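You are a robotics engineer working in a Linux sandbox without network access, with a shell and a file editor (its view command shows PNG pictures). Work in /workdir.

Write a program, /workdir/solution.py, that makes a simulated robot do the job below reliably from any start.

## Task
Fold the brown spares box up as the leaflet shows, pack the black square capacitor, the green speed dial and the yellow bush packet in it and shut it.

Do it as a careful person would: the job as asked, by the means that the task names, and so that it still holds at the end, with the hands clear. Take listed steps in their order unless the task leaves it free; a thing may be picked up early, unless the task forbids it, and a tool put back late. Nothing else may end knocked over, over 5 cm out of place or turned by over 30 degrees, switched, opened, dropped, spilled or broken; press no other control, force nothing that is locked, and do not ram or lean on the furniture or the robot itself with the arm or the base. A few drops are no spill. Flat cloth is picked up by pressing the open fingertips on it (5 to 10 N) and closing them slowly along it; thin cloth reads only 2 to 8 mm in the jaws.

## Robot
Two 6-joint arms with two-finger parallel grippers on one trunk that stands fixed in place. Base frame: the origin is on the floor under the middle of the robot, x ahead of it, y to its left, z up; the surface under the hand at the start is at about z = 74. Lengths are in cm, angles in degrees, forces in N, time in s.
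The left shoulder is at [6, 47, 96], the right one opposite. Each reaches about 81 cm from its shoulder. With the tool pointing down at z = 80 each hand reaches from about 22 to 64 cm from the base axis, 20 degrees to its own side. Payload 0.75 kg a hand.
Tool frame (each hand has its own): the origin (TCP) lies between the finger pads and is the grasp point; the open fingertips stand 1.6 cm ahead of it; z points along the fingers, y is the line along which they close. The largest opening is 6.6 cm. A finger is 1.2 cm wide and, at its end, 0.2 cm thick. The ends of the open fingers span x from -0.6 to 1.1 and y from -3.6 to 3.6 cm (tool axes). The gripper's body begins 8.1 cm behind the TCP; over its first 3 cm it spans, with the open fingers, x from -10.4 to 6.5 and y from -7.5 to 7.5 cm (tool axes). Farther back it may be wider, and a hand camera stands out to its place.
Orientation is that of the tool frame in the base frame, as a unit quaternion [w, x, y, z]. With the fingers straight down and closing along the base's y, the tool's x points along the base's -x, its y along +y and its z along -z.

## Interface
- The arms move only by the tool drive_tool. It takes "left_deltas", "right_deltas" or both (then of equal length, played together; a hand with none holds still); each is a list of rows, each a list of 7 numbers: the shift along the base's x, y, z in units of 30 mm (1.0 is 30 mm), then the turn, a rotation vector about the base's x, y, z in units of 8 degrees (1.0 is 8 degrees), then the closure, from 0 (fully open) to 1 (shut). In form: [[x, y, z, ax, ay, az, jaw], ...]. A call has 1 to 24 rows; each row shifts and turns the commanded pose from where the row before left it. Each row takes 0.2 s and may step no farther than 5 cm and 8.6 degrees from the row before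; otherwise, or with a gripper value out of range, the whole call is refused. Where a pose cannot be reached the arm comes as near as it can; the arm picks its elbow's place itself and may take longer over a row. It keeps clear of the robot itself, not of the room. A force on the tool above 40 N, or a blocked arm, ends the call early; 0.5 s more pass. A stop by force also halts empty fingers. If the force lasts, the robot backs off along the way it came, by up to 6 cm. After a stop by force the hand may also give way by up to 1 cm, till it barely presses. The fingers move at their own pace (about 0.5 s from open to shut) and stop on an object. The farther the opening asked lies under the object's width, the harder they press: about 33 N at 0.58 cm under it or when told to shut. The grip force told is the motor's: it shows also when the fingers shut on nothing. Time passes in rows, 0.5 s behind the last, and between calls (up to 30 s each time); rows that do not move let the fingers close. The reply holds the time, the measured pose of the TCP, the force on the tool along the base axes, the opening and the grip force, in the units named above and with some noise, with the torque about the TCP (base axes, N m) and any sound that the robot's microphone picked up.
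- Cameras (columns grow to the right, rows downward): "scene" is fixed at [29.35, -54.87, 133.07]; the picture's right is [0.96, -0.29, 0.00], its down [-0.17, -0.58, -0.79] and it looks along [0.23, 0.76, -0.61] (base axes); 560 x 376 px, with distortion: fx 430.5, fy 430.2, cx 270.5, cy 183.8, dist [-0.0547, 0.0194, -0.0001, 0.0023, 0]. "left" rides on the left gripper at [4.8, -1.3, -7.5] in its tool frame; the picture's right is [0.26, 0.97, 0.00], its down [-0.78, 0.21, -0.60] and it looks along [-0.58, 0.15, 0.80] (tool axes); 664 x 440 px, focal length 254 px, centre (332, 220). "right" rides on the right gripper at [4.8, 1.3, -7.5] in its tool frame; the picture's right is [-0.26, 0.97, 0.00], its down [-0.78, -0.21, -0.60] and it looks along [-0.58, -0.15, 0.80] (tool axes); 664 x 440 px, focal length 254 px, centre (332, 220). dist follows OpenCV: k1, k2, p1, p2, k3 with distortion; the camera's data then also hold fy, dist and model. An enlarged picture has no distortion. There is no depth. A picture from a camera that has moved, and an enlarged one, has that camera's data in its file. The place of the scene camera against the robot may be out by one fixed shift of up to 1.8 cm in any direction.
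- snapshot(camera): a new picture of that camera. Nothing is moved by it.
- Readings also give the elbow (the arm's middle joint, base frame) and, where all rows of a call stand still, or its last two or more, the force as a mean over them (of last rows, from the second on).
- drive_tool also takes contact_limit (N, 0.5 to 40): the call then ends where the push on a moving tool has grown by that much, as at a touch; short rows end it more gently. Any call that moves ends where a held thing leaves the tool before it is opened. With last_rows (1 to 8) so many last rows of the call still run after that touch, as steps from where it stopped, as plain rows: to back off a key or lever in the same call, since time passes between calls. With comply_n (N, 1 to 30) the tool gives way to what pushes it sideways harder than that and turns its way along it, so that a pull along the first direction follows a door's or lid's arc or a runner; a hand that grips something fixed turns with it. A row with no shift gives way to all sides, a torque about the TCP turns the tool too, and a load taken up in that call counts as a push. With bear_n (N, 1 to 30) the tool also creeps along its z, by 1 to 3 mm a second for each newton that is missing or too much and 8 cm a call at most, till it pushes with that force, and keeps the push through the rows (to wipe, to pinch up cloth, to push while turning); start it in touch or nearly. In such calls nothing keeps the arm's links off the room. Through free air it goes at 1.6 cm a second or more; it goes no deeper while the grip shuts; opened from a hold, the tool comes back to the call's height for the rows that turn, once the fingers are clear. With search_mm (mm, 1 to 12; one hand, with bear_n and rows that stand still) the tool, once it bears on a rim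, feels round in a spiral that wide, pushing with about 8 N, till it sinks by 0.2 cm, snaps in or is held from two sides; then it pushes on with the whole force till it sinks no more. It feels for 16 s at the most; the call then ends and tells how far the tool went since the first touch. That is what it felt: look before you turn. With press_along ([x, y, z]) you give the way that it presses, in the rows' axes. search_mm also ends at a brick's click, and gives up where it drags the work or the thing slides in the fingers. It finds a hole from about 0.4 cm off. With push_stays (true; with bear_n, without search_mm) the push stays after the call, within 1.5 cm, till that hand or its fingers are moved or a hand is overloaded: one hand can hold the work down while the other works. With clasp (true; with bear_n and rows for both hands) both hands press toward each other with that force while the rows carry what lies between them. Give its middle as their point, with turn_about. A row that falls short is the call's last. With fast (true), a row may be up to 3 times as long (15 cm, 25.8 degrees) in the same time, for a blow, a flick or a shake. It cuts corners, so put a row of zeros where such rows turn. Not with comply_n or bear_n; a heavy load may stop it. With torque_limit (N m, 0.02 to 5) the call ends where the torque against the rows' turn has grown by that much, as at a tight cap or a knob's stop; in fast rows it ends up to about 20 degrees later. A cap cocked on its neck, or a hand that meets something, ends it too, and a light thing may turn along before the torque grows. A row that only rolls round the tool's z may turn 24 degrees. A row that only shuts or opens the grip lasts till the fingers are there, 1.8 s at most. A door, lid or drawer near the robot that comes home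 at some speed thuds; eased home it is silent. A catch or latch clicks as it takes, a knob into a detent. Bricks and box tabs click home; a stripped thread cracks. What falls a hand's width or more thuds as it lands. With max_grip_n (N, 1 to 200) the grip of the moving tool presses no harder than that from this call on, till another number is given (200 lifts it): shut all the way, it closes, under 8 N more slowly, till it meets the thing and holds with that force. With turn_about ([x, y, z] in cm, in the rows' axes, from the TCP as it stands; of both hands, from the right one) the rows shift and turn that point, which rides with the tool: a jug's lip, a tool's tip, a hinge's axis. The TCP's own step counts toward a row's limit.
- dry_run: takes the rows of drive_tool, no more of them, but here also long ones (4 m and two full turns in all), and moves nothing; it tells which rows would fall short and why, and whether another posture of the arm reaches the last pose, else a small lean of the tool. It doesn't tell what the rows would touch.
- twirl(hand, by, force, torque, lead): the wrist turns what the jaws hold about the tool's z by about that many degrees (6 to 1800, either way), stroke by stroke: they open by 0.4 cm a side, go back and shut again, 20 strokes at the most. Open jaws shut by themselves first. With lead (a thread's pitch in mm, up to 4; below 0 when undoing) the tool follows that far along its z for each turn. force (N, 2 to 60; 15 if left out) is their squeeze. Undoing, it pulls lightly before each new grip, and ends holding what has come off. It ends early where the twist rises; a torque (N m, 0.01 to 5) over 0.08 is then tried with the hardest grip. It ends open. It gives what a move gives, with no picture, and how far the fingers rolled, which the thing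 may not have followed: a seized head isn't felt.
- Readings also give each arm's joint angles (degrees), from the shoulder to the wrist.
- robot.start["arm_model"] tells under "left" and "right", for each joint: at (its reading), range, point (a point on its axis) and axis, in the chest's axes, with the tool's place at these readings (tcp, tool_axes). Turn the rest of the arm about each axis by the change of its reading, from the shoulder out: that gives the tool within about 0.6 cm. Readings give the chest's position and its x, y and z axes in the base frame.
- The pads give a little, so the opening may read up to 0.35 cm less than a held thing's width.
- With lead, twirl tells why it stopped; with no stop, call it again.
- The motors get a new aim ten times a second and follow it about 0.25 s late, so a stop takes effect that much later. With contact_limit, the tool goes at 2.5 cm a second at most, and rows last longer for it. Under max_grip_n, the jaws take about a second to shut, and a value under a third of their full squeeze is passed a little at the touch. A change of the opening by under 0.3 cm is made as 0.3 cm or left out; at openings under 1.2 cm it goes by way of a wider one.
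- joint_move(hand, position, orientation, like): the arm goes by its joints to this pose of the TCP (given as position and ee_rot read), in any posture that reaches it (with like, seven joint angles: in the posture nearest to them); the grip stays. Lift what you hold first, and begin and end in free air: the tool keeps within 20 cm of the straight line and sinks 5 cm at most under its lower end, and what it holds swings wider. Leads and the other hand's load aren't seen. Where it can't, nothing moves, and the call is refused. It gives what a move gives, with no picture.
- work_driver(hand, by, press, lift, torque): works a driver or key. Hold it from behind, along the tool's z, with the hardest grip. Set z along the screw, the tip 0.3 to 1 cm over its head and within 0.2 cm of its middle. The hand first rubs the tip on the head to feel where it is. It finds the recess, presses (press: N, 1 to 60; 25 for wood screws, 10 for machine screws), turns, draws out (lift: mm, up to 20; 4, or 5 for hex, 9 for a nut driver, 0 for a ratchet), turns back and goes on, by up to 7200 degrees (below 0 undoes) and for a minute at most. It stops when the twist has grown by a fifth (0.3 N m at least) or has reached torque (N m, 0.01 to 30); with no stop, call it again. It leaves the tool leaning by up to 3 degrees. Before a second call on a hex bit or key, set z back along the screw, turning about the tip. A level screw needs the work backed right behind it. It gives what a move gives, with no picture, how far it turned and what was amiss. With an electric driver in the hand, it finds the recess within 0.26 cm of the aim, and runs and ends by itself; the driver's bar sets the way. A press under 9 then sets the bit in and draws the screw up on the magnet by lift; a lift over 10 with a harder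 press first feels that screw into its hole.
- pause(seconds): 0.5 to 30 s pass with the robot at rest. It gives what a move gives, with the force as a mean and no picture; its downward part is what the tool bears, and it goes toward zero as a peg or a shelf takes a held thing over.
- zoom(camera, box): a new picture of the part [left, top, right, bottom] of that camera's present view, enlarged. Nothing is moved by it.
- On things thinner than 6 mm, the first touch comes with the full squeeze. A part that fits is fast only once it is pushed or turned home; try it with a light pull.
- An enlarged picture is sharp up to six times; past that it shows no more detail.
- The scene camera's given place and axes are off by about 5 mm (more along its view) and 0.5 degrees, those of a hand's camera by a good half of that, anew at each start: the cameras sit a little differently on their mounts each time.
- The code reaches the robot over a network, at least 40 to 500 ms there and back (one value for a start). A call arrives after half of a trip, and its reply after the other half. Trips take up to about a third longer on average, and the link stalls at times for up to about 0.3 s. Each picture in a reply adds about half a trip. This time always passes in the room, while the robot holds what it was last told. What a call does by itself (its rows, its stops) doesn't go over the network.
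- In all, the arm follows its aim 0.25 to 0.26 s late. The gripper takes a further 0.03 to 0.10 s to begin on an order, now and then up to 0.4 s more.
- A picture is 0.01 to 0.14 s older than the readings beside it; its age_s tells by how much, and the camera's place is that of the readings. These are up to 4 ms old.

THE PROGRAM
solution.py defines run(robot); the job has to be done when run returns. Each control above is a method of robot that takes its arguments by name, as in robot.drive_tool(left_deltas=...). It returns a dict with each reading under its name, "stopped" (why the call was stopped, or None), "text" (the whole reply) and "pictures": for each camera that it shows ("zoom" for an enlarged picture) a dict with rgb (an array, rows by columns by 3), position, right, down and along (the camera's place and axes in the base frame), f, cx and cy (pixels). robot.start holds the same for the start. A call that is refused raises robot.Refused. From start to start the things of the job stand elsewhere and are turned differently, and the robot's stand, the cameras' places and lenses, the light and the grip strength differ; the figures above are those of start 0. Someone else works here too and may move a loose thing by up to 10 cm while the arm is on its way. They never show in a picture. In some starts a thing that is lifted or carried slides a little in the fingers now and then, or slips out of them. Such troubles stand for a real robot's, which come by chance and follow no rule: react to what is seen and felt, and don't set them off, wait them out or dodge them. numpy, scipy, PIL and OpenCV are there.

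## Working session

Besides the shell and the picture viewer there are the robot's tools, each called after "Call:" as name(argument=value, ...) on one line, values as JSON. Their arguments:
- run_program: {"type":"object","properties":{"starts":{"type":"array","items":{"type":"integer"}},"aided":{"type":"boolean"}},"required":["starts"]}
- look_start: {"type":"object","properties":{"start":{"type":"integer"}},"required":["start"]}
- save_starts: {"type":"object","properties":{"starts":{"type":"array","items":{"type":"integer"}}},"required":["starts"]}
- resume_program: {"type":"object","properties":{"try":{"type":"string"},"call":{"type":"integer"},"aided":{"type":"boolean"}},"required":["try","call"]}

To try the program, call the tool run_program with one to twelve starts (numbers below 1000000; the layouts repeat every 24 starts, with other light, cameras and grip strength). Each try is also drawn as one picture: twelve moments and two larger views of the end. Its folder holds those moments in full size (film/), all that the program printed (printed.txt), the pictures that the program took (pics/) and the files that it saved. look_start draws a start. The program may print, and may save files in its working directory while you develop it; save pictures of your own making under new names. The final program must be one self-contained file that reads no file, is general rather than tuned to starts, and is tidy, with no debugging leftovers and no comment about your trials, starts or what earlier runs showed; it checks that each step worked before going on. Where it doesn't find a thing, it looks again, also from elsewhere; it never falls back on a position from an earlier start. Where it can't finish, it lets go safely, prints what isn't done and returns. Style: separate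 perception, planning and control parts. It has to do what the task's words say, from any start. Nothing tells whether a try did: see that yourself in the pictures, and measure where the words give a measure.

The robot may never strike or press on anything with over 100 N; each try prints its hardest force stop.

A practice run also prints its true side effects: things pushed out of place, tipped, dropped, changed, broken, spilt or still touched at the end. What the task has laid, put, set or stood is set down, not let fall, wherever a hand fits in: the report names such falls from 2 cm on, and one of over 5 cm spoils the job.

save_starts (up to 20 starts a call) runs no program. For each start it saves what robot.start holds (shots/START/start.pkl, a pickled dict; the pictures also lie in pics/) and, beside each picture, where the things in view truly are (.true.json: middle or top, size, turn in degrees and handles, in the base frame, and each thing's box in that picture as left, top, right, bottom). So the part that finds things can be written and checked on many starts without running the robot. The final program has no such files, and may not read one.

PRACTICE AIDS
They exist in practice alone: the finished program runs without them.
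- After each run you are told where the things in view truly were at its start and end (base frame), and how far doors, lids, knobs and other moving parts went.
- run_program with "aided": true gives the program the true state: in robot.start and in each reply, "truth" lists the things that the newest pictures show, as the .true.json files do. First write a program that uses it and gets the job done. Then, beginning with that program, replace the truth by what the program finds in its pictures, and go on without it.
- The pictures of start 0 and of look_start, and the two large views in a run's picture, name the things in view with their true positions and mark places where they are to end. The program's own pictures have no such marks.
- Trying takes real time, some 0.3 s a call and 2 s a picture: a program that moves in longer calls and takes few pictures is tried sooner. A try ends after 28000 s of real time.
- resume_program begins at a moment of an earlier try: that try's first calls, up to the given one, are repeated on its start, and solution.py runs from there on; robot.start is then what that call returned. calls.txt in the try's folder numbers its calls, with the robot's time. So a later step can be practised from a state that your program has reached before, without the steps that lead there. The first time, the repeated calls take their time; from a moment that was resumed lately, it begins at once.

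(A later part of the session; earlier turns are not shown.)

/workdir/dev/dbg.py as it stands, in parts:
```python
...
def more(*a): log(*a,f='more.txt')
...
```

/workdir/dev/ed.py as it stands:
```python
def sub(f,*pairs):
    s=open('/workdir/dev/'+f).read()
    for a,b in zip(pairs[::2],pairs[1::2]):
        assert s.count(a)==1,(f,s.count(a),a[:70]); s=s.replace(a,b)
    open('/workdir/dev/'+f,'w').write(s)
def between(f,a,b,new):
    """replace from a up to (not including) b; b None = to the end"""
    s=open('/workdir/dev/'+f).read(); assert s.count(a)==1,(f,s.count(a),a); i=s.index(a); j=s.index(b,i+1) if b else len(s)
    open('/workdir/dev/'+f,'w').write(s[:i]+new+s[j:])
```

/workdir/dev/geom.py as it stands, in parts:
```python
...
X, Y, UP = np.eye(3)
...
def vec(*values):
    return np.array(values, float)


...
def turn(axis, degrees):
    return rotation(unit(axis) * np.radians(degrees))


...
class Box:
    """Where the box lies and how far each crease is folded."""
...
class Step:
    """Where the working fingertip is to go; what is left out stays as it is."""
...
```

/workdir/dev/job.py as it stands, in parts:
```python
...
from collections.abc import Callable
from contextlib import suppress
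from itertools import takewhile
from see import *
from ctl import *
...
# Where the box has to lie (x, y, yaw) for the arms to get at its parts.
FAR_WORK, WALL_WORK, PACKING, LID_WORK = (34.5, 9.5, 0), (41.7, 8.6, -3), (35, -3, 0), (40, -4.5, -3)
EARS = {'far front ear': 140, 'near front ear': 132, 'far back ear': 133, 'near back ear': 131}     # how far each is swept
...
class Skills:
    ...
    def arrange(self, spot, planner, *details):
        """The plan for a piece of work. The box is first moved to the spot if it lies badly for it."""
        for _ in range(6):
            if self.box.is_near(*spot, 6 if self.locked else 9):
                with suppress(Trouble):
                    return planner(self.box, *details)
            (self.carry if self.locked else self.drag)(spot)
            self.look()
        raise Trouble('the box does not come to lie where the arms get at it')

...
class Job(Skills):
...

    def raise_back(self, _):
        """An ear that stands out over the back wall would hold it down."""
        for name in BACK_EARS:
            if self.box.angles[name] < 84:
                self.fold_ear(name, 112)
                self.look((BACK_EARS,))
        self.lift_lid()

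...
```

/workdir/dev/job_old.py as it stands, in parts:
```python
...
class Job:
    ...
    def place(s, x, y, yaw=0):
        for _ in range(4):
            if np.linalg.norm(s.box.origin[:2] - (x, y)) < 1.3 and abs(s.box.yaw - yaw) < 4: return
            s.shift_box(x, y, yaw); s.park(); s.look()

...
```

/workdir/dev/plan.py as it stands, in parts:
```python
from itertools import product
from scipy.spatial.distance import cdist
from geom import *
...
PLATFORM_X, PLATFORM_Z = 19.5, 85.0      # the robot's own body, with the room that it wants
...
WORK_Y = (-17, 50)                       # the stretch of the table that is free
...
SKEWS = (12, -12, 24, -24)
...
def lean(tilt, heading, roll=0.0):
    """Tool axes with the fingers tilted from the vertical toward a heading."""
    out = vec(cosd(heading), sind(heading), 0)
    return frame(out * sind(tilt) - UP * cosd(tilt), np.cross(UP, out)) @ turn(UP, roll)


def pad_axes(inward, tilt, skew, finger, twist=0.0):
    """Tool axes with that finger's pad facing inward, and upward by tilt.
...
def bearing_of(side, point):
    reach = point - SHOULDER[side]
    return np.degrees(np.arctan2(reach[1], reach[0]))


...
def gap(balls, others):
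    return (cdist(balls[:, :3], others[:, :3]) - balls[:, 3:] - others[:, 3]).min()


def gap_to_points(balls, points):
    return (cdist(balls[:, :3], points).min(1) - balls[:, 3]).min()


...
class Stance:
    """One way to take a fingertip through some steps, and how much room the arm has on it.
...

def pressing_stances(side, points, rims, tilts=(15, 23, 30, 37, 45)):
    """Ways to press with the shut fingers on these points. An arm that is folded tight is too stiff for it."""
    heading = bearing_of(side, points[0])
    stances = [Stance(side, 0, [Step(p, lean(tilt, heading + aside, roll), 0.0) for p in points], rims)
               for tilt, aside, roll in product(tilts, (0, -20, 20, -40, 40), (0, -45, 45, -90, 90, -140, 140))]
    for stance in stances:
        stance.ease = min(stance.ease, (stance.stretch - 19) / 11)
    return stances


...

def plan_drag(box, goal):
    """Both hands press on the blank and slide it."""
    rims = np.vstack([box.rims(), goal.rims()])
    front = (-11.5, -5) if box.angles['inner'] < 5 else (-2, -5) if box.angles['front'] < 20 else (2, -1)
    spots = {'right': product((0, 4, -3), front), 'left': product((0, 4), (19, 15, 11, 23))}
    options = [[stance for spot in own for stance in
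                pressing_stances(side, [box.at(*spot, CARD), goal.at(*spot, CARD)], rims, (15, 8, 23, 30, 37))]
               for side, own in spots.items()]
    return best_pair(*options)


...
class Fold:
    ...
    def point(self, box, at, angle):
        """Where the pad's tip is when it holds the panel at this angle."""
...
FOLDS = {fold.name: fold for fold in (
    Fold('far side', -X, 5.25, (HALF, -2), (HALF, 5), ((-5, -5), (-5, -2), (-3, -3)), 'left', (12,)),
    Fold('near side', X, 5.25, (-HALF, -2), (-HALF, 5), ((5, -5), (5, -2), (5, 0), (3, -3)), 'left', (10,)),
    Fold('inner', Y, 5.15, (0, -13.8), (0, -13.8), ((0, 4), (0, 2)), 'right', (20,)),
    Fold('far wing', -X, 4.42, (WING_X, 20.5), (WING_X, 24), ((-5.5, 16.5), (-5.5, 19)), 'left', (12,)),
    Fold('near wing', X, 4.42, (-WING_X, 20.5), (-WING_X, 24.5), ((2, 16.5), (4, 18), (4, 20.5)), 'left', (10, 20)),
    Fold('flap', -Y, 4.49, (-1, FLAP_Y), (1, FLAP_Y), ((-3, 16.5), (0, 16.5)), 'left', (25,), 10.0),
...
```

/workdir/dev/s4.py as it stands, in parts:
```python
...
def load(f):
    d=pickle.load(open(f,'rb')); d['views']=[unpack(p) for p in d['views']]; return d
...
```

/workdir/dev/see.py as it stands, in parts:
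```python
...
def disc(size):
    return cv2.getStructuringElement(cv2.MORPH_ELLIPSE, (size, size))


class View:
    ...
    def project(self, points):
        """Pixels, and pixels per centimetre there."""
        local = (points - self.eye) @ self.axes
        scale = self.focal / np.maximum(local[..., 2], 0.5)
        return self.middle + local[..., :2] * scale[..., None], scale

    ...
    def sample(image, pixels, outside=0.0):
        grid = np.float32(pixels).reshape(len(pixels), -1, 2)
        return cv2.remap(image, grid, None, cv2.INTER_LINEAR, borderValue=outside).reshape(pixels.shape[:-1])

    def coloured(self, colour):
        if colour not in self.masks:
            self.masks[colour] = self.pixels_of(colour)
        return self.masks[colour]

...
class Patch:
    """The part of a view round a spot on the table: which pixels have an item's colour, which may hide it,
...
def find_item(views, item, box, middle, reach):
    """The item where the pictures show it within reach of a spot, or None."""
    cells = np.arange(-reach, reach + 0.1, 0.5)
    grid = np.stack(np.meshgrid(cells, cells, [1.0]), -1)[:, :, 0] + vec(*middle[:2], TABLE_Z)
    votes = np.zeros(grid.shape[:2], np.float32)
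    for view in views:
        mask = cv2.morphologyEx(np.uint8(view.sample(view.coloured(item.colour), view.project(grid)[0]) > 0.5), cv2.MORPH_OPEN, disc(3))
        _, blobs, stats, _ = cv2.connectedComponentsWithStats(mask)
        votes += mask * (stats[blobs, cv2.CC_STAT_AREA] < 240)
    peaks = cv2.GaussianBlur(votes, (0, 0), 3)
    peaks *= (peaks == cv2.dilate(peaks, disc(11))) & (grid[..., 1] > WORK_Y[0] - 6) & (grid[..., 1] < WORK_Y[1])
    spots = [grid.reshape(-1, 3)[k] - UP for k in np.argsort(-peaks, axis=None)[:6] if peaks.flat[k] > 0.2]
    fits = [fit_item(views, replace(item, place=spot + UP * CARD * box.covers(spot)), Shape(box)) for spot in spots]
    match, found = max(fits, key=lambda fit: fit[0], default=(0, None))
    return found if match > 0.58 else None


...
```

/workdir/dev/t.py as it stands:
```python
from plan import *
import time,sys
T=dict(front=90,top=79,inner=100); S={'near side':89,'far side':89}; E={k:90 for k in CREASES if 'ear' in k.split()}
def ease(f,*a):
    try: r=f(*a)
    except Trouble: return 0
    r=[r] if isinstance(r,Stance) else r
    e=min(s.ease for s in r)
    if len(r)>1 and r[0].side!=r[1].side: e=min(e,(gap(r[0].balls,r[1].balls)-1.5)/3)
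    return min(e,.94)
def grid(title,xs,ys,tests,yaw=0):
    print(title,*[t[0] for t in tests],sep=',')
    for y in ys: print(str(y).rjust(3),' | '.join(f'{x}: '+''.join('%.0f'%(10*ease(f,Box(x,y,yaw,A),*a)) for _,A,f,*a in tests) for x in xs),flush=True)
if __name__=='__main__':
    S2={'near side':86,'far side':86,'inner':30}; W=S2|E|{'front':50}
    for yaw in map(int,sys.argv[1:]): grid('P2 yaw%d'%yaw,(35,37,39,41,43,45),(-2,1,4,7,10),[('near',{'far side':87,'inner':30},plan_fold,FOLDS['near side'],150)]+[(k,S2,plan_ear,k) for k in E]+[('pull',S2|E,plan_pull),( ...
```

```bash
cd /workdir/dev
for s in 78 93 95; do ./S 086_start$s 135 | sed -n '/fold far wing/,$p' | sed 's/^> fold //; s/ q0\.[0-9]*\/[0-9]*//' | cut -c1-125; done
```

```text
far wing 170 1 > carry L 1148s c697 (39.4,-4.3,-2) inner=99(-7) fs=90 
L 1263s c767 (40.7,-3.3,2) inner=99(-8) fw=95 
near wing 170 1 L 1387s c840 (38.9,-5.0,-21) inner=99(-8) ns=90(+6) nbe=70(+19) nw=0 MISS
near wing 170 1 > carry L 1408s c855 (39.7,-4.7,-4) inner=99(-8) nbe=70(+19) MISS
L 1488s c903 (40.3,-4.7,-4) inner=99(-9) nbe=70(+19) nw=95 MISS
flap 128 L 1608s c985 (40.4,-4.1,-5) inner=99(-9) flap=70 nbe=70(+7) fbe=92 
> fold_ear near back ear 112 L 1654s c1012 (40.5,-3.9,-5) inner=99(-9) nbe=87 fbe=92 
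> lift_lid L 1712s c1042 (40.7,-3.5,-5) front=90(-4) inner=99(-8) back=23 ns=91(+4) nbe=87(+3) fbe=92(+5) 
> shut > press_lid L 1815s c1104 (39.8,-4.6,-5) inner=99(-8) back=88 lid=95 flap=85(+5) fbe=90(+7) 
END 1814.7
far wing 170 1 > carry L 1066s c681 (39.3,-4.5,-1) inner=99(-5) ns=90(+4) nbe=79(+12) MISS
L 1176s c748 (40.0,-3.8,0) inner=99(-5) ns=90(+4) nbe=79(+12) fw=97(-3) MISS
near wing 170 1 L 1252s c796 (40.6,-3.6,0) inner=99(-5) ns=90(+4) nbe=79(+12) nw=95 MISS
flap 128 L 1318s c843 (40.5,-3.2,-1) inner=99(-5) flap=68 ns=90(+4) nbe=79 fbe=91 
> fold_ear near back ear 112 L 1364s c871 (40.6,-3.0,-2) inner=99(-5) ns=91(+4) nbe=89(+3) fbe=91 
> lift_lid L 1419s c900 (40.7,-2.5,-1) inner=99(-5) back=23 ns=91(+5) nbe=89(+4) fbe=91 
> shut > press_lid L 1516s c962 (38.5,-3.8,-1) inner=99(-5) back=88 lid=95 flap=85(+5) 
END 1515.8
far wing 170 1 > carry L 1063s c665 (39.6,-4.3,-2) inner=99(-6) ns=89(+5) 
L 1175s c732 (41.1,-3.4,3) inner=99(-6) ns=89(+5) fw=96 
near wing 170 1 PRINT 1280.7 While trying to fold the near wing: the box has moved
L 1301s c810 (38.0,-7.2,-11) inner=99(-7) ns=92(+5) nbe=76(+13) nw=0(+5) MISS
near wing 170 1 > carry L 1321s c823 (39.8,-4.3,-3) inner=99(-6) nbe=76(+13) nw=0(+5) MISS
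L 1397s c870 (40.4,-4.0,-5) inner=99(-6) nbe=76(+13) nw=95(+6) MISS
flap 128 L 1488s c933 (40.6,-3.2,-5) inner=99(-4) flap=68(+7) ns=90(+4) nbe=76(+5) nw=95(+6) fbe=91 
> fold_ear near back ear 112 L 1532s c958 (40.8,-2.8,-6) flap=68(+5) ns=91(+10) nbe=87(+4) nw=95(+6) fbe=91 
> lift_lid L 1589s c989 (41.2,-2.2,-6) front=90(+5) back=23 flap=68(+6) ns=91(+5) nbe=87(+3) nw=95(+6) fbe=91(+5) 
> shut > press_lid L 1691s c1053 (40.8,-3.4,-5) back=88 lid=95(+5) flap=85(+14) nw=94(+7) fs=90(+4) fbe=90(+7) MISS
END 1691.1
```

```bash
cd /workdir/dev; grep '^L' ../runs/086_start93/log.txt | grep 'nbe' | head -3 | cut -c1-120; cat > t8.py <<'EOF'
from t import *
from dbg import desc
A=T|S|E|{'far wing':96}
fold=FOLDS['near wing']
for pose in eval(sys.argv[1]):
    box=Box(*pose,A); inward = box.axes @ fold.inward
    rims = box.rims([name for name in PANELS if fold.name in (name, PANELS[name][0])])
    path = [fold.point(box, fold.pry_at, 0) - inward * 1.2, fold.point(box, fold.pry_at, 70), fold.point(box, fold.crease_at, 30) - inward * 1.5, fold.point(box, fold.crease_at, 170)]
    workers = [Stance(fold.worker, finger, [Step(p, pad_axes(inward, tilt, skew, finger, 15), OPEN) for p in path], rims) for tilt, skew, finger in product(fold.tilts, SKEWS, (1, -1))]
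    workers=[w for w in workers if w.ease>0.3]; res=[]; R=box.rims()
    for spot in ((2, 16.5), (4, 18), (4, 20.5),(0,16.5),(4,16),(2,18.5),(2,20.5)):
        p=box.at(*spot,CARD); hd=bearing_of('right',p)
        for tilt,aside,roll in product((23,30,34,38,45),(0,-15,15),(0,-25,25,-45,45,-65,65,90,-90,140,-140,180)):
            h=Stance('right',0,[Step(p,lean(tilt,hd+aside,roll),0.0)],R)
            if h.ease>0.3 and workers:
                g,w=max(((gap(h.balls,w.balls),k) for k,w in enumerate(workers)))
                res.append((round(float(min(h.ease,(g-1.5)/3)),2),spot,tilt,aside,roll,'rim%.1f gap%.1f'%(gap_to_points(h.balls,R),g)))
    print(pose,len(workers),*[' '.join(map(str,r)) for r in sorted(res,reverse=True)[:3]],sep=' | ')
EOF
(python t8.py '(41,-3.4,3),(40.5,-4.5,-2),(41,-6,0)' > o1.txt & python t8.py '(41,-7.5,0),(39,-6,-8),(41,-6,-8)' >o2.txt; wait); cat o1.txt o2.txt
```

```text
L 337s c221 q0.97/295 (42.2,9.2,1) ns=89(+10) nfe=-20(+20) nbe=-20(+21) fbe=-12(+4) MISS
L 368s c240 q0.96/269 (41.8,8.7,-1) ns=89(+9) nfe=-20(+20) nbe=-20(+21) MISS
L 423s c274 q0.92/269 (41.8,8.7,-1) ns=89(+9) nfe=-20(+20) nbe=-20(+21) fs=72 ffe=86(-3) MISS
(41, -3.4, 3) | 4 | 0.52 (2, 16.5) 45 15 65 rim1.1 gap3.1 | 0.49 (2, 16.5) 38 15 180 rim1.5 gap3.0 | 0.42 (4, 16) 45 0 45 rim1.2 gap2.8
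(40.5, -4.5, -2) | 9 | 0.88 (0, 16.5) 34 15 180 rim2.1 gap4.8 | 0.79 (0, 16.5) 38 15 180 rim1.6 gap5.2 | 0.77 (0, 16.5) 38 15 65 rim1.7 gap3.8
(41, -6, 0) | 9 | 0.96 (2, 16.5) 34 15 180 rim2.0 gap4.7 | 0.9 (0, 16.5) 30 15 180 rim2.0 gap4.2 | 0.8 (4, 16) 34 0 65 rim1.7 gap3.9
(41, -7.5, 0) | 9 | 1.01 (4, 16) 34 15 180 rim2.0 gap5.6 | 1.01 (2, 16.5) 34 15 180 rim2.0 gap4.7 | 0.96 (2, 16.5) 30 15 180 rim2.5 gap4.4
(39, -6, -8) | 8 | 1.06 (0, 16.5) 34 15 180 rim2.1 gap4.8 | 1.03 (2, 16.5) 34 15 180 rim2.1 gap5.8 | 0.93 (0, 16.5) 30 15 180 rim2.7 gap4.3
(41, -6, -8) | 9 | 0.95 (0, 16.5) 34 15 180 rim2.1 gap4.8 | 0.76 (2, 16.5) 38 15 180 rim1.5 gap5.9 | 0.75 (0, 16.5) 38 15 180 rim1.5 gap5.4
```

```bash
cd /workdir/dev; ./S 086_start93 150 | sed -n '10,19p' | sed 's/ q0\.[0-9]*\/[0-9]*//'| cut -c1-140; for w in 'far wing' 'flap' 'far side' inner; do echo $w $(for d in ../runs/086*; do awk -v w="> fold $w" 'index($0,w){f=1} f&&/^travel . .* f-?1 e.* . tilt/{print; exit}' $d/more.txt | sed 's/^.* [rl] tilt//; s/x\[//; s/\] f0//' | awk '{printf "%s/%s/%s  ",$1,$2,$NF}'; done); done; cat ../runs/086*/log.txt | grep MISS | grep -o '[a-z]*=-\?[0-9]*([-+][0-9][0-9]*)' | awk -F'[=(]' '{e=$3+0; if(e>10||e<-10) c[$1 (e>0?"+":"-")]++} END{for(k in c) printf "%s:%d ",k,c[k]}'
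```

```text
L 423s c274 (41.8,8.7,-1) ns=89(+9) nfe=-20(+20) nbe=-20(+21) fs=72 ffe=86(-3) MISS
> fold_ear near front ear 132 L 483s c308 (42.1,8.6,-1) ns=80(+4) nfe=89 nbe=-20(+21) MISS
> fold_ear far back ear 133 L 532s c338 (42.1,8.5,-1) ns=80(+4) nbe=-20(+21) fs=76 fbe=92 MISS
> fold_ear near back ear 131 L 582s c369 (42.1,8.4,-1) ns=80(+5) nbe=89 
> nudge far side 97 L 620s c395 (41.8,8.9,1) ns=80(+5) fs=87 
> pull L 683s c431 (42.0,8.9,1) front=48 inner=24 
> nudge far side 97 L 719s c457 (41.9,9.5,3) 
> nudge near side 97 L 757s c484 (42.0,9.7,3) ns=90(+4) 
> roll TXT 827.1 ['heard: click, click']
L 842s c539 (42.6,8.9,4) front=90 top=80 inner=99 ns=90(+4) nbe=79(+12) ffe=90 MISS
far wing 30/az44/e1.3 30/az44/e1.3 30/az44/e1.3 30/az44/e1.3 30/az44/e1.4 30/az44/e1.3 30/az44/e1.3 30/az44/e1.3 30/az44/e1.4 30/az44/e1.4 30/az44/e1.4
flap 30/az61/e0.9 37/az59/e0.9 30/az61/e1.1 30/az61/e0.9 30/az60/e0.8 30/az62/e1.1 45/az40/e0.7 30/az62/e1.1 30/az62/e1.0 30/az62/e1.0 37/az59/e0.9
far side 23/az65/e1.6 23/az65/e1.6 23/az66/e1.6 23/az66/e1.6 23/az65/e1.6 23/az66/e1.6 23/az65/e1.6 23/az65/e1.6 30/az89/e1.1 23/az65/e1.6 23/az65/e1.6 30/az45/e1.4
inner 15/az-49/e1.5 15/az-48/e1.4 15/az-47/e1.5 15/az-48/e1.4 15/az-49/e1.4 15/az-49/e1.4 15/az-49/e1.4 15/az-49/e1.5 15/az-70/e1.4 15/az-48/e1.5 15/az-48/e1.4 15/az-48/e1.4
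flap+:4 top-:62 back-:1 inner+:58 nfe+:8 ns+:2 inner-:6 nfe-:1 ns-:1 nw+:3 nbe+:122 top+:5 
```

```bash
cd /workdir/dev; ./S 086_start86 170 | sed -n '/> roll/,/fold far wing/p' | sed 's/ q0\.[0-9]*\/[0-9]*//'| cut -c1-150 | head -14;  grep -A1 -h 'G .*top=' ../runs/086_start86/more.txt | head -2 | cut -c1-150; for s in 80 73 93; do grep -h '^> pack\|  item\|PRINT.*pack' ../runs/086_start$s/log.txt | cut -c1-90 | tr '\n' ';' | sed 's/black square //g; s/> pack//g; s/  */ /g' | cut -c1-520; echo; done
```

```text
> roll TXT 1183.9 ['heard: click, click']
L 1198s c778 (42.2,7.9,-2) front=90 top=80 inner=99 nfe=90 ffe=90 
> carry L 1220s c791 (34.4,-2.8,0) 
> pack black square capacitor   item black None
PRINT 1225.2 While trying to pack the black square capacitor: it is not where it was
L 1239s c802 (34.4,-2.8,0) 
> pack black square capacitor   item black None
PRINT 1243.9 While trying to pack the black square capacitor: it is not where it was
L 1257s c813 (34.4,-2.8,0) inner=99(-5) 
> pack black square capacitor   item black None
PRINT 1262.0 While trying to pack the black square capacitor: it is not where it was
L 1275s c824 (34.4,-2.8,0) inner=99(-5) 
> pack black square capacitor   item black [57.9 22.4][-0.  -0.5  3. ]
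L 1323s c852 (34.4,-2.9,0) inner=99(-5) 
G 228s c147 q0.97/142 (35.2,10.5,6) top=7(-7) inner=3(+6) 
travel r tilt23 az128 x[-0.9 -0.4  0.1] f-1 e1.1
 capacitor; item black [22.2 12.8][-46. -13.3 78.8]; item black [22.8 26.5][-45.5 0.4 84.6]; item black None;PRINT 1489.0 While trying to pack the capacitor: it is not where it was; capacitor; item black [69. 26.5][ 0.8 0.4 -2.7]; green speed dial; item green [57.4 -8.7][ 0.6 0.2 -2. ]; yellow bush packet; item yellow [62.7 13.3][-0.1 0.3 1.3];

 capacitor; item black [61.3 15.1][ 0.5 -0.5 -1.5]; green speed dial; item green [60. 5.5][ -0.4 -0.4 -34. ]; item green [60.1 5.3][-0.4 -0.6 2. ]; item green [60. 5.5][ -0.5 -0.4 -22. ]; yellow bush packet; item yellow [58.2 -7.5][-0.1 0.1 0.2]; yellow bush packet; item yellow [63.2 -5. ][-0.1 -0. 4.5];

 capacitor; item black [57.1 31. ][ 0.2 0. -0.4]; green speed dial; item green [63.6 11.9][ 0.2 -0.2 0. ]; yellow bush packet; item yellow [57.4 -1.2][0.1 0.4 0.5]; yellow bush packet; item yellow [64.3 -6.8][ 0.3 0.4 -1.8];
```

```bash
cd /workdir/dev; grep -h 'item black' ../runs/086_start86/more.txt | head -14 | cut -c8-60 | tr '\n' ';'; echo; grep -h 'item black' ../runs/086_start80/more.txt | head -9| cut -c8-60 | tr '\n' ';'; echo; grep -h 'item black' ../runs/08[56]*/more.txt | grep -o '\]\[.*' | tr -d '[]' | awk '{d=sqrt($1*$1+$2*$2); n++; if(d>3) b++} END{print n,b}'; grep -c 'item black None' ../runs/08[56]*/more.txt | sed 's/.*runs.//; s/.more.txt//' | tr '\n' ' '; ls ../runs/086_start86/close; cat x.py | head -20; cat s7.py | head -30
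```

```text
black [57.7 22.8][-0.3 -0.  -0.4];black [57.4 22.7][-0.6 -0.1  5.2];black None;black [57.4 22.7][-0.5 -0.2  3.3];black None;black [57.3 22.6][-0.7 -0.2  8.8];black None;black [57.4 22.8][-0.6 -0.   6.4];black [57.9 22.4][-0.  -0.5  3. ];black [31.6  0.6][ 0.1 -0.  -0.6];black [31.6  0.6][ 0.1 -0.  -0.6];black [31.6  0.5][0.  0.  0.7];black [31.6  0.5][0.  0.  0.7];black [31.6  0.4][ 0.1 -0.1  0.7];
black [69.6 27. ][  1.3   0.9 -10.2];black [23.2 26.4][-45.    0.3  50.9];black [22.2 12.8][-46.  -13.3  78.8];black [22.8 26.5][-45.5   0.4  84.6];black None;black [69.6 27.1][ 1.3  1.  -5.1];black [69.  26.5][ 0.8  0.4 -2.7];black [32.6 -3.8][ 0.4 -0.1  2.6];black [32.6 -3.8][ 0.4 -0.1  2.6];
195 3
085_start48:0 085_start51:3 085_start52:0 085_start53:0 085_start54:0 085_start56:0 085_start59:0 085_start60:0 085_start61:0 085_start62:0 085_start63:0 085_start66:0 086_start73:0 086_start78:0 086_start80:1 086_start82:0 086_start86:3 086_start88:0 086_start89:0 086_start91:3 086_start92:0 086_start93:1 086_start94:0 086_start95:0 0793.pkl
0804.pkl
0815.pkl
0826.pkl
0854.pkl
0883.pkl
import pickle,cv2,numpy as np,sys
ims=[]
for c in sys.argv[2:]:
    d=pickle.load(open(f'/workdir/runs/{sys.argv[1]}/views/{int(c):04d}.pkl','rb'))
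    ims+=[cv2.imdecode(v['png'],1)[...,::-1] for v in d['views']]
while len(ims)%2: ims.append(ims[0]*0)
cv2.imwrite('m.png',np.vstack([np.hstack(ims[i:i+2]) for i in range(0,len(ims),2)]))
from s4 import *
import see
def one(f):
    d=load(f); out=[]; off=d['truth'].origin-vec(*d['T']['brown spares box']['centre'][:2],74)
    for it in ITEMS:
        t=d['T'][it.name]; c=vec(*t['centre'][:2],74)+off-(turn(UP,t['yaw'])@X*0.4 if it.colour=='black' else 0)
        seen=[]
        for v in d['views']:
            ps=np.vstack(replace(it,place=c,yaw=t['yaw']).parts()); px=v.project(ps)[0]
            scr=np.maximum(v.silhouette(Shape(d['est']).faces_between(v.eye,c+UP)),v.fingers)
            seen.append(1-v.sample(scr,px[None],1.0).mean())
        t0=time.time(); M=[]; ff=see.fit_item
        def spy(*a): r=ff(*a); M.append(r[0]); return r
        see.fit_item=spy; e=find_item(d['views'],it,d['est'],vec(52,10),32); see.fit_item=ff
        out.append((f[18:-15]+':'+f[-8:-4],it.colour,max(seen),None if e is None else np.r_[(e.place-c)[:2],(e.yaw-t['yaw']+90)%180-90],sorted(M)[::-1]+[0,0],time.time()-t0))
    return out
if __name__=='__main__':
    F=[f for p in sys.argv[1].split(',') for f in files(p)][::int(sys.argv[2])]
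    R=[r for o in Pool(2).map(one,F) for r in o]; pickle.dump(R,open('R.pkl','wb'))
    for col in ('black','green','yellow'):
        A=[r for r in R if r[1]==col]; G=[r for r in A if r[3] is not None and abs(r[3][:2]).max()<1.2]
        E=np.array([r[3] for r in G])
        print(col,len(A),'ok',len(G),'p90',np.percentile(abs(E),90,axis=0),'max',abs(E).max(0),'match',np.percentile([r[4][0] for r in G],[0,10,50]),'2nd',np.percentile([r[4][1] for r in G],[90,100]),'t%.2f'%np.mean([r[5] for r in A]))
        for r in A:
            if r[3] is None and r[2]>0.7 or r[3] is not None and abs(r[3][:2]).max()>=1.2: print('  ',r[0],'vis%.1f'%r[2],r[3],np.round(r[4][:2],2))
```

```bash
cd /workdir/dev
sed -n 1,14p s4.py; python - <<'EOF'
from s4 import *
import see
ims=[]
for f in ('086_start86/close/0793','086_start91/close/'+sorted(os.listdir('../runs/086_start91/close'))[0][:-4],'085_start51/close/'+sorted(os.listdir('../runs/085_start51/close'))[0][:-4]):
    d=load(f'/workdir/runs/{f}.pkl'); v=d['views'][0]; it=d['item']; M=[]; ff=see.fit_item
    def spy(views,item,shape): r=ff(views,item,shape); M.append((round(r[0],2),r[1].place[:2],round(Patch(views[0],item,shape).setting,2))); return r
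    see.fit_item=spy; e=find_item([v],it,d['est'],it.place,12); see.fit_item=ff; print(f,it.place,M)
    c=np.int32(v.project(it.place)[0]); x0,y0=np.clip(c[0]-110,0,444),np.clip(c[1]-100,0,240); cut=lambda im:im[y0:y0+200,x0:x0+220]
    ims.append(np.vstack([cut(v.rgb),np.uint8(np.dstack([cut(v.coloured('black'))*255,cut(v.fingers)*120,cut(v.black)*255]))]))
cv2.imwrite('m.png',np.hstack(ims)[...,::-1])
EOF
```

```text
from s2 import *
import glob,os
from multiprocessing import Pool
short=lambda k:''.join(w[0] for w in k.split()) if ' ' in k else k
def unpack(p):
    a=A(); a.side,a.joints,a.error,a.opening=p['side'],p['joints'],np.zeros(6),p['opening']
    v=View(dict(rgb=cv2.imdecode(p['png'],1),f=p['f'],cx=p['c'][0],cy=p['c'][1],position=p['eye'],along=p['axes'][:,2],down=p['axes'][:,1]),a,np.zeros(6)); v.tell_card(p['hue']); return v
def load(f):
    d=pickle.load(open(f,'rb')); d['views']=[unpack(p) for p in d['views']]; return d
def files(pat,kind='look'):
    return [f for f in sorted(glob.glob(f'/workdir/runs/{pat}/views/*.pkl')) if pickle.load(open(f,'rb'))['kind']==kind]
def at(run,call):
    return min(glob.glob(f'/workdir/runs/{run}*/views/*.pkl'),key=lambda f:abs(int(f[-8:-4])-call))
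def picture(v,boxes,half=(165,110),S=2):
086_start86/close/0793 [57.39 22.74 74.  ] [(np.float64(0.38), array([65.59, 25.36]), np.float32(0.42))]
086_start91/close/0601 [61.04 16.38 74.  ] [(np.float64(0.87), array([61.24, 16.44]), np.float32(1.0))]
085_start51/close/0532 [59.26 -1.45 74.  ] [(np.float64(0.36), array([ 64.2 , -13.82]), np.float32(0.46)), (np.float64(0.36), array([ 63.64, -13.7 ]), np.float32(0.46)), (np.float64(0.36), array([ 63.67, -13.67]), np.float32(0.46)), (np.float64(0.36), array([ 63.46, -13.67]), np.float32(0.45)), (np.float64(0.36), array([ 63.75, -13.72]), np.float32(0.45)), (np.float64(0.37), array([ 63.77, -13.63]), np.float32(0.45))]
```

View /workdir/dev/m.png

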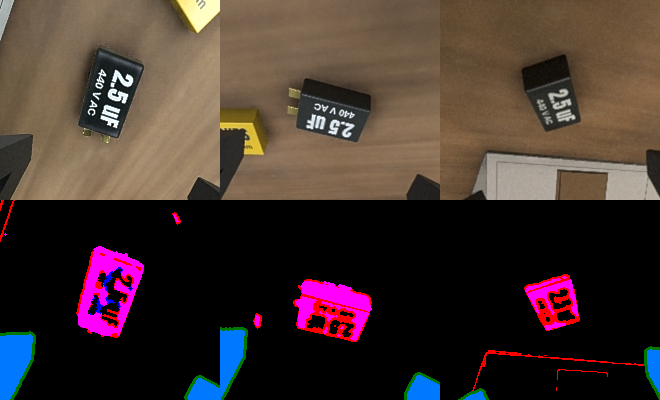

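```bash
cd /workdir/dev; for f in job plan see; do cp $f.py ${f}_086.py; done; python - <<'EOF'
from ed import *
sub('see.py',"        mask = cv2.morphologyEx(np.uint8(view.sample(view.coloured(item.colour), view.project(grid)[0]) > 0.5), cv2.MORPH_OPEN, disc(3))\n",
"        mask = np.uint8(view.sample(view.coloured(item.colour), view.project(grid)[0]) > 0.5)\n        mask = cv2.morphologyEx(cv2.morphologyEx(mask, cv2.MORPH_CLOSE, disc(3)), cv2.MORPH_OPEN, disc(3))\n",
"    peaks = cv2.GaussianBlur(votes, (0, 0), 3)\n    peaks *= (peaks == cv2.dilate(peaks, disc(11))) & (grid[..., 1] > WORK_Y[0] - 6) & (grid[..., 1] < WORK_Y[1])\n",
"    peaks, (x, y, _) = cv2.GaussianBlur(votes, (0, 0), 3), grid.transpose(2, 0, 1)\n    peaks *= (peaks == cv2.dilate(peaks, disc(11))) & (x > PLATFORM_X + 7) & (y > WORK_Y[0] - 6) & (y < WORK_Y[1])\n")
sub('plan.py',"tilts=(15, 23, 30, 37, 45)","tilts=(15, 23, 30, 34, 38)","(0, -20, 20, -40, 40), (0, -45, 45, -90, 90, -140, 140))","(0, -17, 17, -38, 38), (0, -45, 45, -90, 90, -140, 140, 180))",
"((2, 16.5), (4, 18), (4, 20.5)), 'left', (10, 20))","((2, 16.5), (0, 16.5), (4, 18)), 'left', (10, 20))",
"def plan_drag(box, goal):",'''def plan_spot(box, spot, planner, *details):
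    """The place nearest to the spot at which the box can be worked on, even if it comes to lie a little off."""
    def workable(x, y, yaw):
        with suppress(Trouble):
            return all(planner(Box(x + dx, y + dy, yaw, box.angles), *details) for dx, dy in product((0.6, -0.6), repeat=2))

    places = (vec(*spot) + shift for shift in ((0, 0, 0), (-1.5, 0, 0), (0, 1.5, 0), (0, -1.5, 0), (1.5, 0, 0), (-2.5, 0, -2)))
    return next((place for place in places if workable(*place)), spot)


def plan_drag(box, goal):''',"from itertools import product\n","from contextlib import suppress\nfrom itertools import product\n")
sub('job.py',"(self.carry if self.locked else self.drag)(spot)","(self.carry if self.locked else self.drag)(plan_spot(self.box, spot, planner, *details))",
"(41.7, 8.6, -3), (35, -3, 0), (40, -4.5, -3)","(41.3, 8.4, -3), (35, -3, 0), (39.8, -5.5, -4)",
'''    def raise_back(self, _):''','''    def raise_back(self, count):''',"if self.box.angles[name] < 84:\n                self.fold_ear","if self.box.angles[name] < 86 + 4 * min(count, 2):\n                self.fold_ear")
EOF
cat > s22.py <<'EOF'
from s4 import *
def one(f):
    d=load(f); it=d['item']; t=d['T'][it.name]; c=vec(*t['centre'][:2],74)+d['offset']-(turn(UP,t['yaw'])@X*0.4 if it.colour=='black' else 0)
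    e=find_item(d['views'],it,d['est'],it.place,12)
    return f[14:-15]+':'+f[-8:-4],it.colour,None if e is None else np.r_[(e.place-c)[:2],(e.yaw-t['yaw']+90)%180-90]
if __name__=='__main__':
    R=Pool(2).map(one,sorted(glob.glob(f'/workdir/runs/{sys.argv[1]}/close/*.pkl'))); print(len(R))
    for r in R:
        if r[2] is None or abs(r[2][:2]).max()>1 or abs(r[2][2])>15: print(*r)
EOF
python s22.py '08[3-6]*'; python s7.py '086*' 5 2>&1 | cut -c1-170
```

```text
106
084_start25:0555 green [ -0.36  -0.15 -16.  ]
085_start51:0532 black [ 1.19  0.89 -1.19]
086_start73:0597 green [ -0.45  -0.36 -34.  ]
086_start73:0601 green [ -0.46  -0.35 -22.  ]
086_start80:0925 black None
086_start80:0927 black None
086_start80:0929 black None
086_start80:0940 black None
086_start89:0637 black [ 0.23 -1.25  0.15]
086_start89:0639 black [ 0.24 -1.07  0.18]
black 73 ok 60 p90 [0.48 0.27 7.24] max [ 0.99  0.95 56.99] match [0.63 0.67 0.79] 2nd [0.46 0.67] t0.10
   start73:1177 vis0.1 [ -2.95  -4.49 -79.45] [0.66 0.59]
   start78:1103 vis0.0 [ 6.33 -0.79 72.98] [0.65 0.5 ]
   start80:0176 vis1.0 [  1.57   0.72 -22.24] [0.69 0.3 ]
   start80:0305 vis1.0 [  1.2    0.68 -15.97] [0.69 0.21]
   start80:0387 vis1.0 [  1.34   0.67 -21.98] [0.7 0.2]
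   start80:0465 vis1.0 [  1.36   0.84 -16.74] [0.65 0.23]
   start80:0610 vis1.0 [  1.29   0.81 -16.97] [0.7  0.29]
   start80:0754 vis1.0 [  1.36   0.7  -14.8 ] [0.72 0.43]
   start80:0909 vis1.0 [  1.34   0.84 -14.46] [0.7  0.37]
green 73 ok 68 p90 [0.37 0.19 5.6 ] max [ 0.48  0.32 46.  ] match [0.72 0.82 0.86] 2nd [0.   0.06] t0.07
   start92:0210 vis1.0 None [0.46 0.  ]
yellow 73 ok 67 p90 [0.4  0.27 2.55] max [0.55 0.47 8.1 ] match [0.66 0.85 0.89] 2nd [0.   0.11] t0.03
   start91:0716 vis1.0 None [0.57 0.  ]
   start92:0210 vis1.0 None [0.46 0.  ]
```

```bash
cd /workdir/dev; f(){ sed 's/ q0\.[0-9]*\/[0-9]*//' | cut -c1-150; }; ./S 086_start73 190 | sed -n '/> lift_lid/,$p' | f; ./S 086_start89 190 | sed -n '/> lift_lid/,$p' | f; ./S 086_start78 | grep 'pull' | f; ./S 086_start88 | grep 'flap' | head -3| f; grep -l 'top=[0-9]*(-[1-9][0-9])' ../runs/086*/log.txt
```

```text
> lift_lid L 1683s c1048 (40.8,-3.0,-5) front=90(+5) inner=100(-5) back=22 ns=91(+8) nbe=87 fbe=87(-3) fw=96(+9) 
> shut > press_lid L 1792s c1117 (40.2,-4.6,-2)[ 0.1 -1.5  0.4] front=90(+5) inner=100(-5) back=51 lid=53(-3) flap=37(+10) nw=96(+5) fs=89(+5) fbe=88(
> shut > press_lid L 1888s c1178 (37.8,-9.9,6) front=90(+5) inner=100(-5) back=88(-3) lid=94 flap=86 fs=90(+9) fbe=89(-5) fw=94(+11) 
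END 1888.1
> lift_lid L 1907s c1028 (41.0,-3.0,-9) front=90(+9) back=54(-34) nbe=90(+3) nw=100(+5) fbe=88 MISS
> shut > carry L 1930s c1041 (39.8,-4.8,-3) front=90(+6) nw=100(+6) 
> press_lid L 2047s c1104 (39.3,-6.3,-1) front=90(+6) back=88 lid=95 flap=85(+8) nw=101(+4) fs=90(+5) 
END 2047.4
> pull L 714s c433 (42.3,9.6,1) front=0 inner=24(-3) ns=80(+5) 
> pull L 783s c471 (42.4,9.5,1) front=47 inner=24(-4) ns=80(+4) 
> fold flap 128 > carry L 1171s c811 (39.5,-4.3,-1) front=90(+5) fw=96(+7) 
L 1259s c879 (39.7,-3.6,-2) front=90(+4) flap=0 ns=89(+4) nbe=89(+3) fbe=90 fw=96(+7) 
> fold flap 128 L 1366s c959 (39.7,-3.0,-3) flap=66 nbe=89 fs=91(+5) fbe=90(+6) fw=96(+7) 
../runs/086_start86/log.txt
```

```bash
cd /workdir/dev; sed -n '/^L 1683s/,/^L 1792s/p' ../runs/086_start73/more.txt | sed -n '/lid=5[0-9]/,$p' | grep -v '^travel' | cut -c3-150 | sed 's/ w0.0//g; s/ w6.6//g; s/  */ /g; s/^\([0-9]*\) [0-9.]*/\1/' | head -42
```

```text
1075 l[0.5 4.2 8.2] F[-1 3 2.] lid=51
1076 l[0.5 4 8 ] F[ 4 -0 0.] lid=53
1077 l[-0 3.8 7.7] F[ 5 -1 -1.] lid=58
1078 r[-7.1 -3.5 5.8] F[ 2 4 -4.] box=(40.6,-3.0,-5)
1079 r[-7.1 -3.6 6.9] F[ 2 3 -4.] lid=56 box=(40.7,-3.2,-5)
1080 r[-10.2 -13.5 12.8] F[-0 4 -2.] lid=55
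1081 r[ -8.4 -11.9 26.2] F[ 0 1 -2.] box=(40.6,-3.2,-5)
1732s c1082 q0.80/69 (40.5,-3.4,-5) front=90(+5) inner=100(-5) back=90 lid=55 ns=91(+8) nbe=90(-3) fbe=90(-6) fw=96(+9) 
1083 r[ -0.1 -15.2 14.4] F[1 1 0.] lid=54
1084 r[-0.1 -7.5 14.8] F[-3 -2 0.] box=(40.6,-3.3,-5)
1085 r[ 0 -7.5 15 ] F[-0 0 -4.] 
1086 r[ 0.1 -7.5 14.1] F[ 0 -0 2.] 
1087 r[ 0.2 -7.1 12.8] F[-2 -3 2.] flap=67
1088 r[ 0.2 -6.5 11.8] F[-3 -5 2.] flap=83
1089 r[ 0.4 -5.7 11.2] F[-2 -4 3.] lid=55 flap=103 box=(40.7,-3.2,-5)
1090 l[-0.3 3.3 7.6] F[-0 3 -0.] r[ 0.7 -6.1 11 ] F[ 2 -1 -0.] lid=61 flap=99
1091 l[-0.2 3.2 7.4] F[-0 4 1.] r[ 0.8 -6.5 9.6] F[-0 -3 3.] back=86 lid=74 flap=83 fbe=89
1092 l[-0.2 3.1 7.2] F[-3 5 2.] r[ 0.8 -6.6 8.9] F[-0 -4 4.] lid=76 fw=95
1093 l[-0 3 6.8] F[-3 3 3.] r[ 0.8 -6.7 8.5] F[ 0 -4 5.] lid=77 box=(40.7,-3.1,-5)
1094 l[0 2.9 6.7] F[-5 8 7.] r[ 1.1 -6.9 8 ] F[-2 -9 13.] 
1095 l[0.1 2.9 6.7] F[-12 15 15.] r[ 1.4 -7.1 7.4] F[ -3 -10 16.] box=(40.8,-3.1,-5)
1096 l[0.3 2.6 6.7] F[-10 16 23.] r[ 1.4 -7.9 6 ] F[ 1 -9 4.] back=90 lid=72 flap=90 fbe=90 box=(41.0,-3.2,-5)
1097 l[0.7 2.4 6.7] F[-12 16 26.] r[ 1.4 -7.9 6.6] F[ 3 -5 -1.] flap=92 box=(41.3,-3.5,-5)
1098 l[0.8 2.3 6.7] F[-6 12 31.] r[ 1.3 -7.9 6.9] F[ 3 -2 -2.] box=(41.4,-3.6,-5)
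1099 l[0.8 2.3 6.7] F[-12 15 32.] r[ 1.3 -7.9 6.9] F[ 3 -4 -1.] flap=93 box=(41.4,-3.7,-5)
1100 l[1 2.3 6.7] F[-10 17 34.] r[ 1.2 -7.9 6.9] F[ 3 -3 -2.] back=89 lid=73 box=(41.6,-3.8,-4)
1101 r[ 0.1 -10.7 10.1] F[ 3 3 -3.] lid=74 flap=92 box=(41.7,-3.9,-4)
1102 l[-0.4 2.1 6.2] F[-0 0 0.] back=90 lid=78 flap=65 box=(40.6,-4.1,-3)
1103 l[-0.5 1.9 5.6] F[-4 6 12.] lid=84 flap=52
press_lid
1104 r[-0 -4.7 12.1] F[-1 -2 1.] flap=51 nw=100
1105 r[ 0 -5 9.5] F[1 1 2.] flap=50
1106 r[ 0 -5 8.6] F[ 0 -1 0.] flap=49
1107 r[ 0 -5.1 6.7] F[-2 -1 7.] lid=85 flap=43 box=(40.7,-4.1,-3)
1108 r[ 0 -5.1 6.4] F[-0 -0 6.] b5 lid=87 flap=29 nw=96
1109 r[ 0.1 -5.1 6.3] F[-0 -0 6.] b5 flap=26
1111 r[-0.1 -5.3 8.8] F[ 0 1 -3.] lid=88 flap=14
1112 l[-1.1 4.9 9.7] F[ 3 -3 -3.] back=86 lid=80 flap=34 fbe=89 box=(40.3,-4.4,-2)
1113 l[ 0 16.4 29.6] F[ 1 -1 -2.] r[-6.3 -8 29.2] F[ 1 0 -3.] back=51 lid=53 flap=37 nbe=88 fbe=88
1792s c1117 q0.87/136 (40.2,-4.6,-2)[ 0.1 -1.5 0.4] front=90(+5) inner=100(-5) back=51 lid=53(-3) flap=37(+10) nw=96(+5) fs=89(+5) fbe=88(-4) fw=95
```

```bash
cd /workdir/dev; cat > s23.py <<'EOF'
import glob,re,sys
for f in sorted(glob.glob(f'/workdir/runs/{sys.argv[1]}/more.txt')):
    st={}; o=[]; on=False
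    for l in open(f):
        if l.startswith('> shut'): on=True
        if l.startswith('> press_lid') and o: print(f[-16:-9],*o); o=[]; on=False
        if not l.startswith('  '): continue
        st|={k:int(v) for k,v in re.findall(r' (\w+)=(-?\d+)\b',l)}
        F=re.findall(r'F\[(.*?)\]',l)
        if on and len(F)==2 and ' w0.0' in l and st.get('lid',0)>50 and st.get('back',0)>80:
            fz=max(abs(float(v)) for x in F for v in x.split()); o.append(f"{st['lid']+st['back']-90}/{st['flap']}"+(f'!{fz:.0f}' if fz>12 else ''))
EOF
python s23.py '08[56]*' | cut -c1-120
```

```text
start48 60/116 63/118 67/120 70/120 75/117 79/110
start51 60/102 70/85 72/91 72/95 75/96 79/93
start52 51/108 56/110 61/114 65/120 69/121 74/122 79/114
start53 62/103 64/108 63/113 66/115 72/119 78/115
start59 60/103 63/105 68/105 74/103 77/94 79/96
start60 62/108 65/110 69/110 74/108 81/94
start61 55/108 57/110 61/112 67/113 72/112 78/100
start63 58/109 62/114 68/115 73/112 81/98
start66 55/111 61/117 65/119 70/120 76/116
start73 61/99 70/83 72/83 73/83 73/83!13 73/83!16 72/90!23 72/92!26 72/92!31 72/93!32 72/93!34
start73 50/117 54/123 60/133 64/134 67/131 70/129 71/128!13 72/127!16 72/126!18 73/126!22 73/125!22
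start78 54/116 60/119 66/120 71/123 76/117 82/92
start80 57/110 60/112 63/116 69/119 72/119 85/91
start82 55/108 60/110 64/112 68/115!14 80/93
start86 56/108 62/110 70/107 75/99 78/95 80/93
start88 57/107 66/103 70/102 73/105 76/102 81/92
start89 60/106 62/109 63/109 67/111 74/112 82/93
start91 54/103 61/103 69/95 71/96 73/96 77/94 80/94
start93 57/112 61/114 66/117 70/118 76/115 83/93
start94 53/114 58/118 64/123 69/124 75/121 78/115
start95 57/108 60/109 63/110 67/112 72/111 77/101 82/93
```

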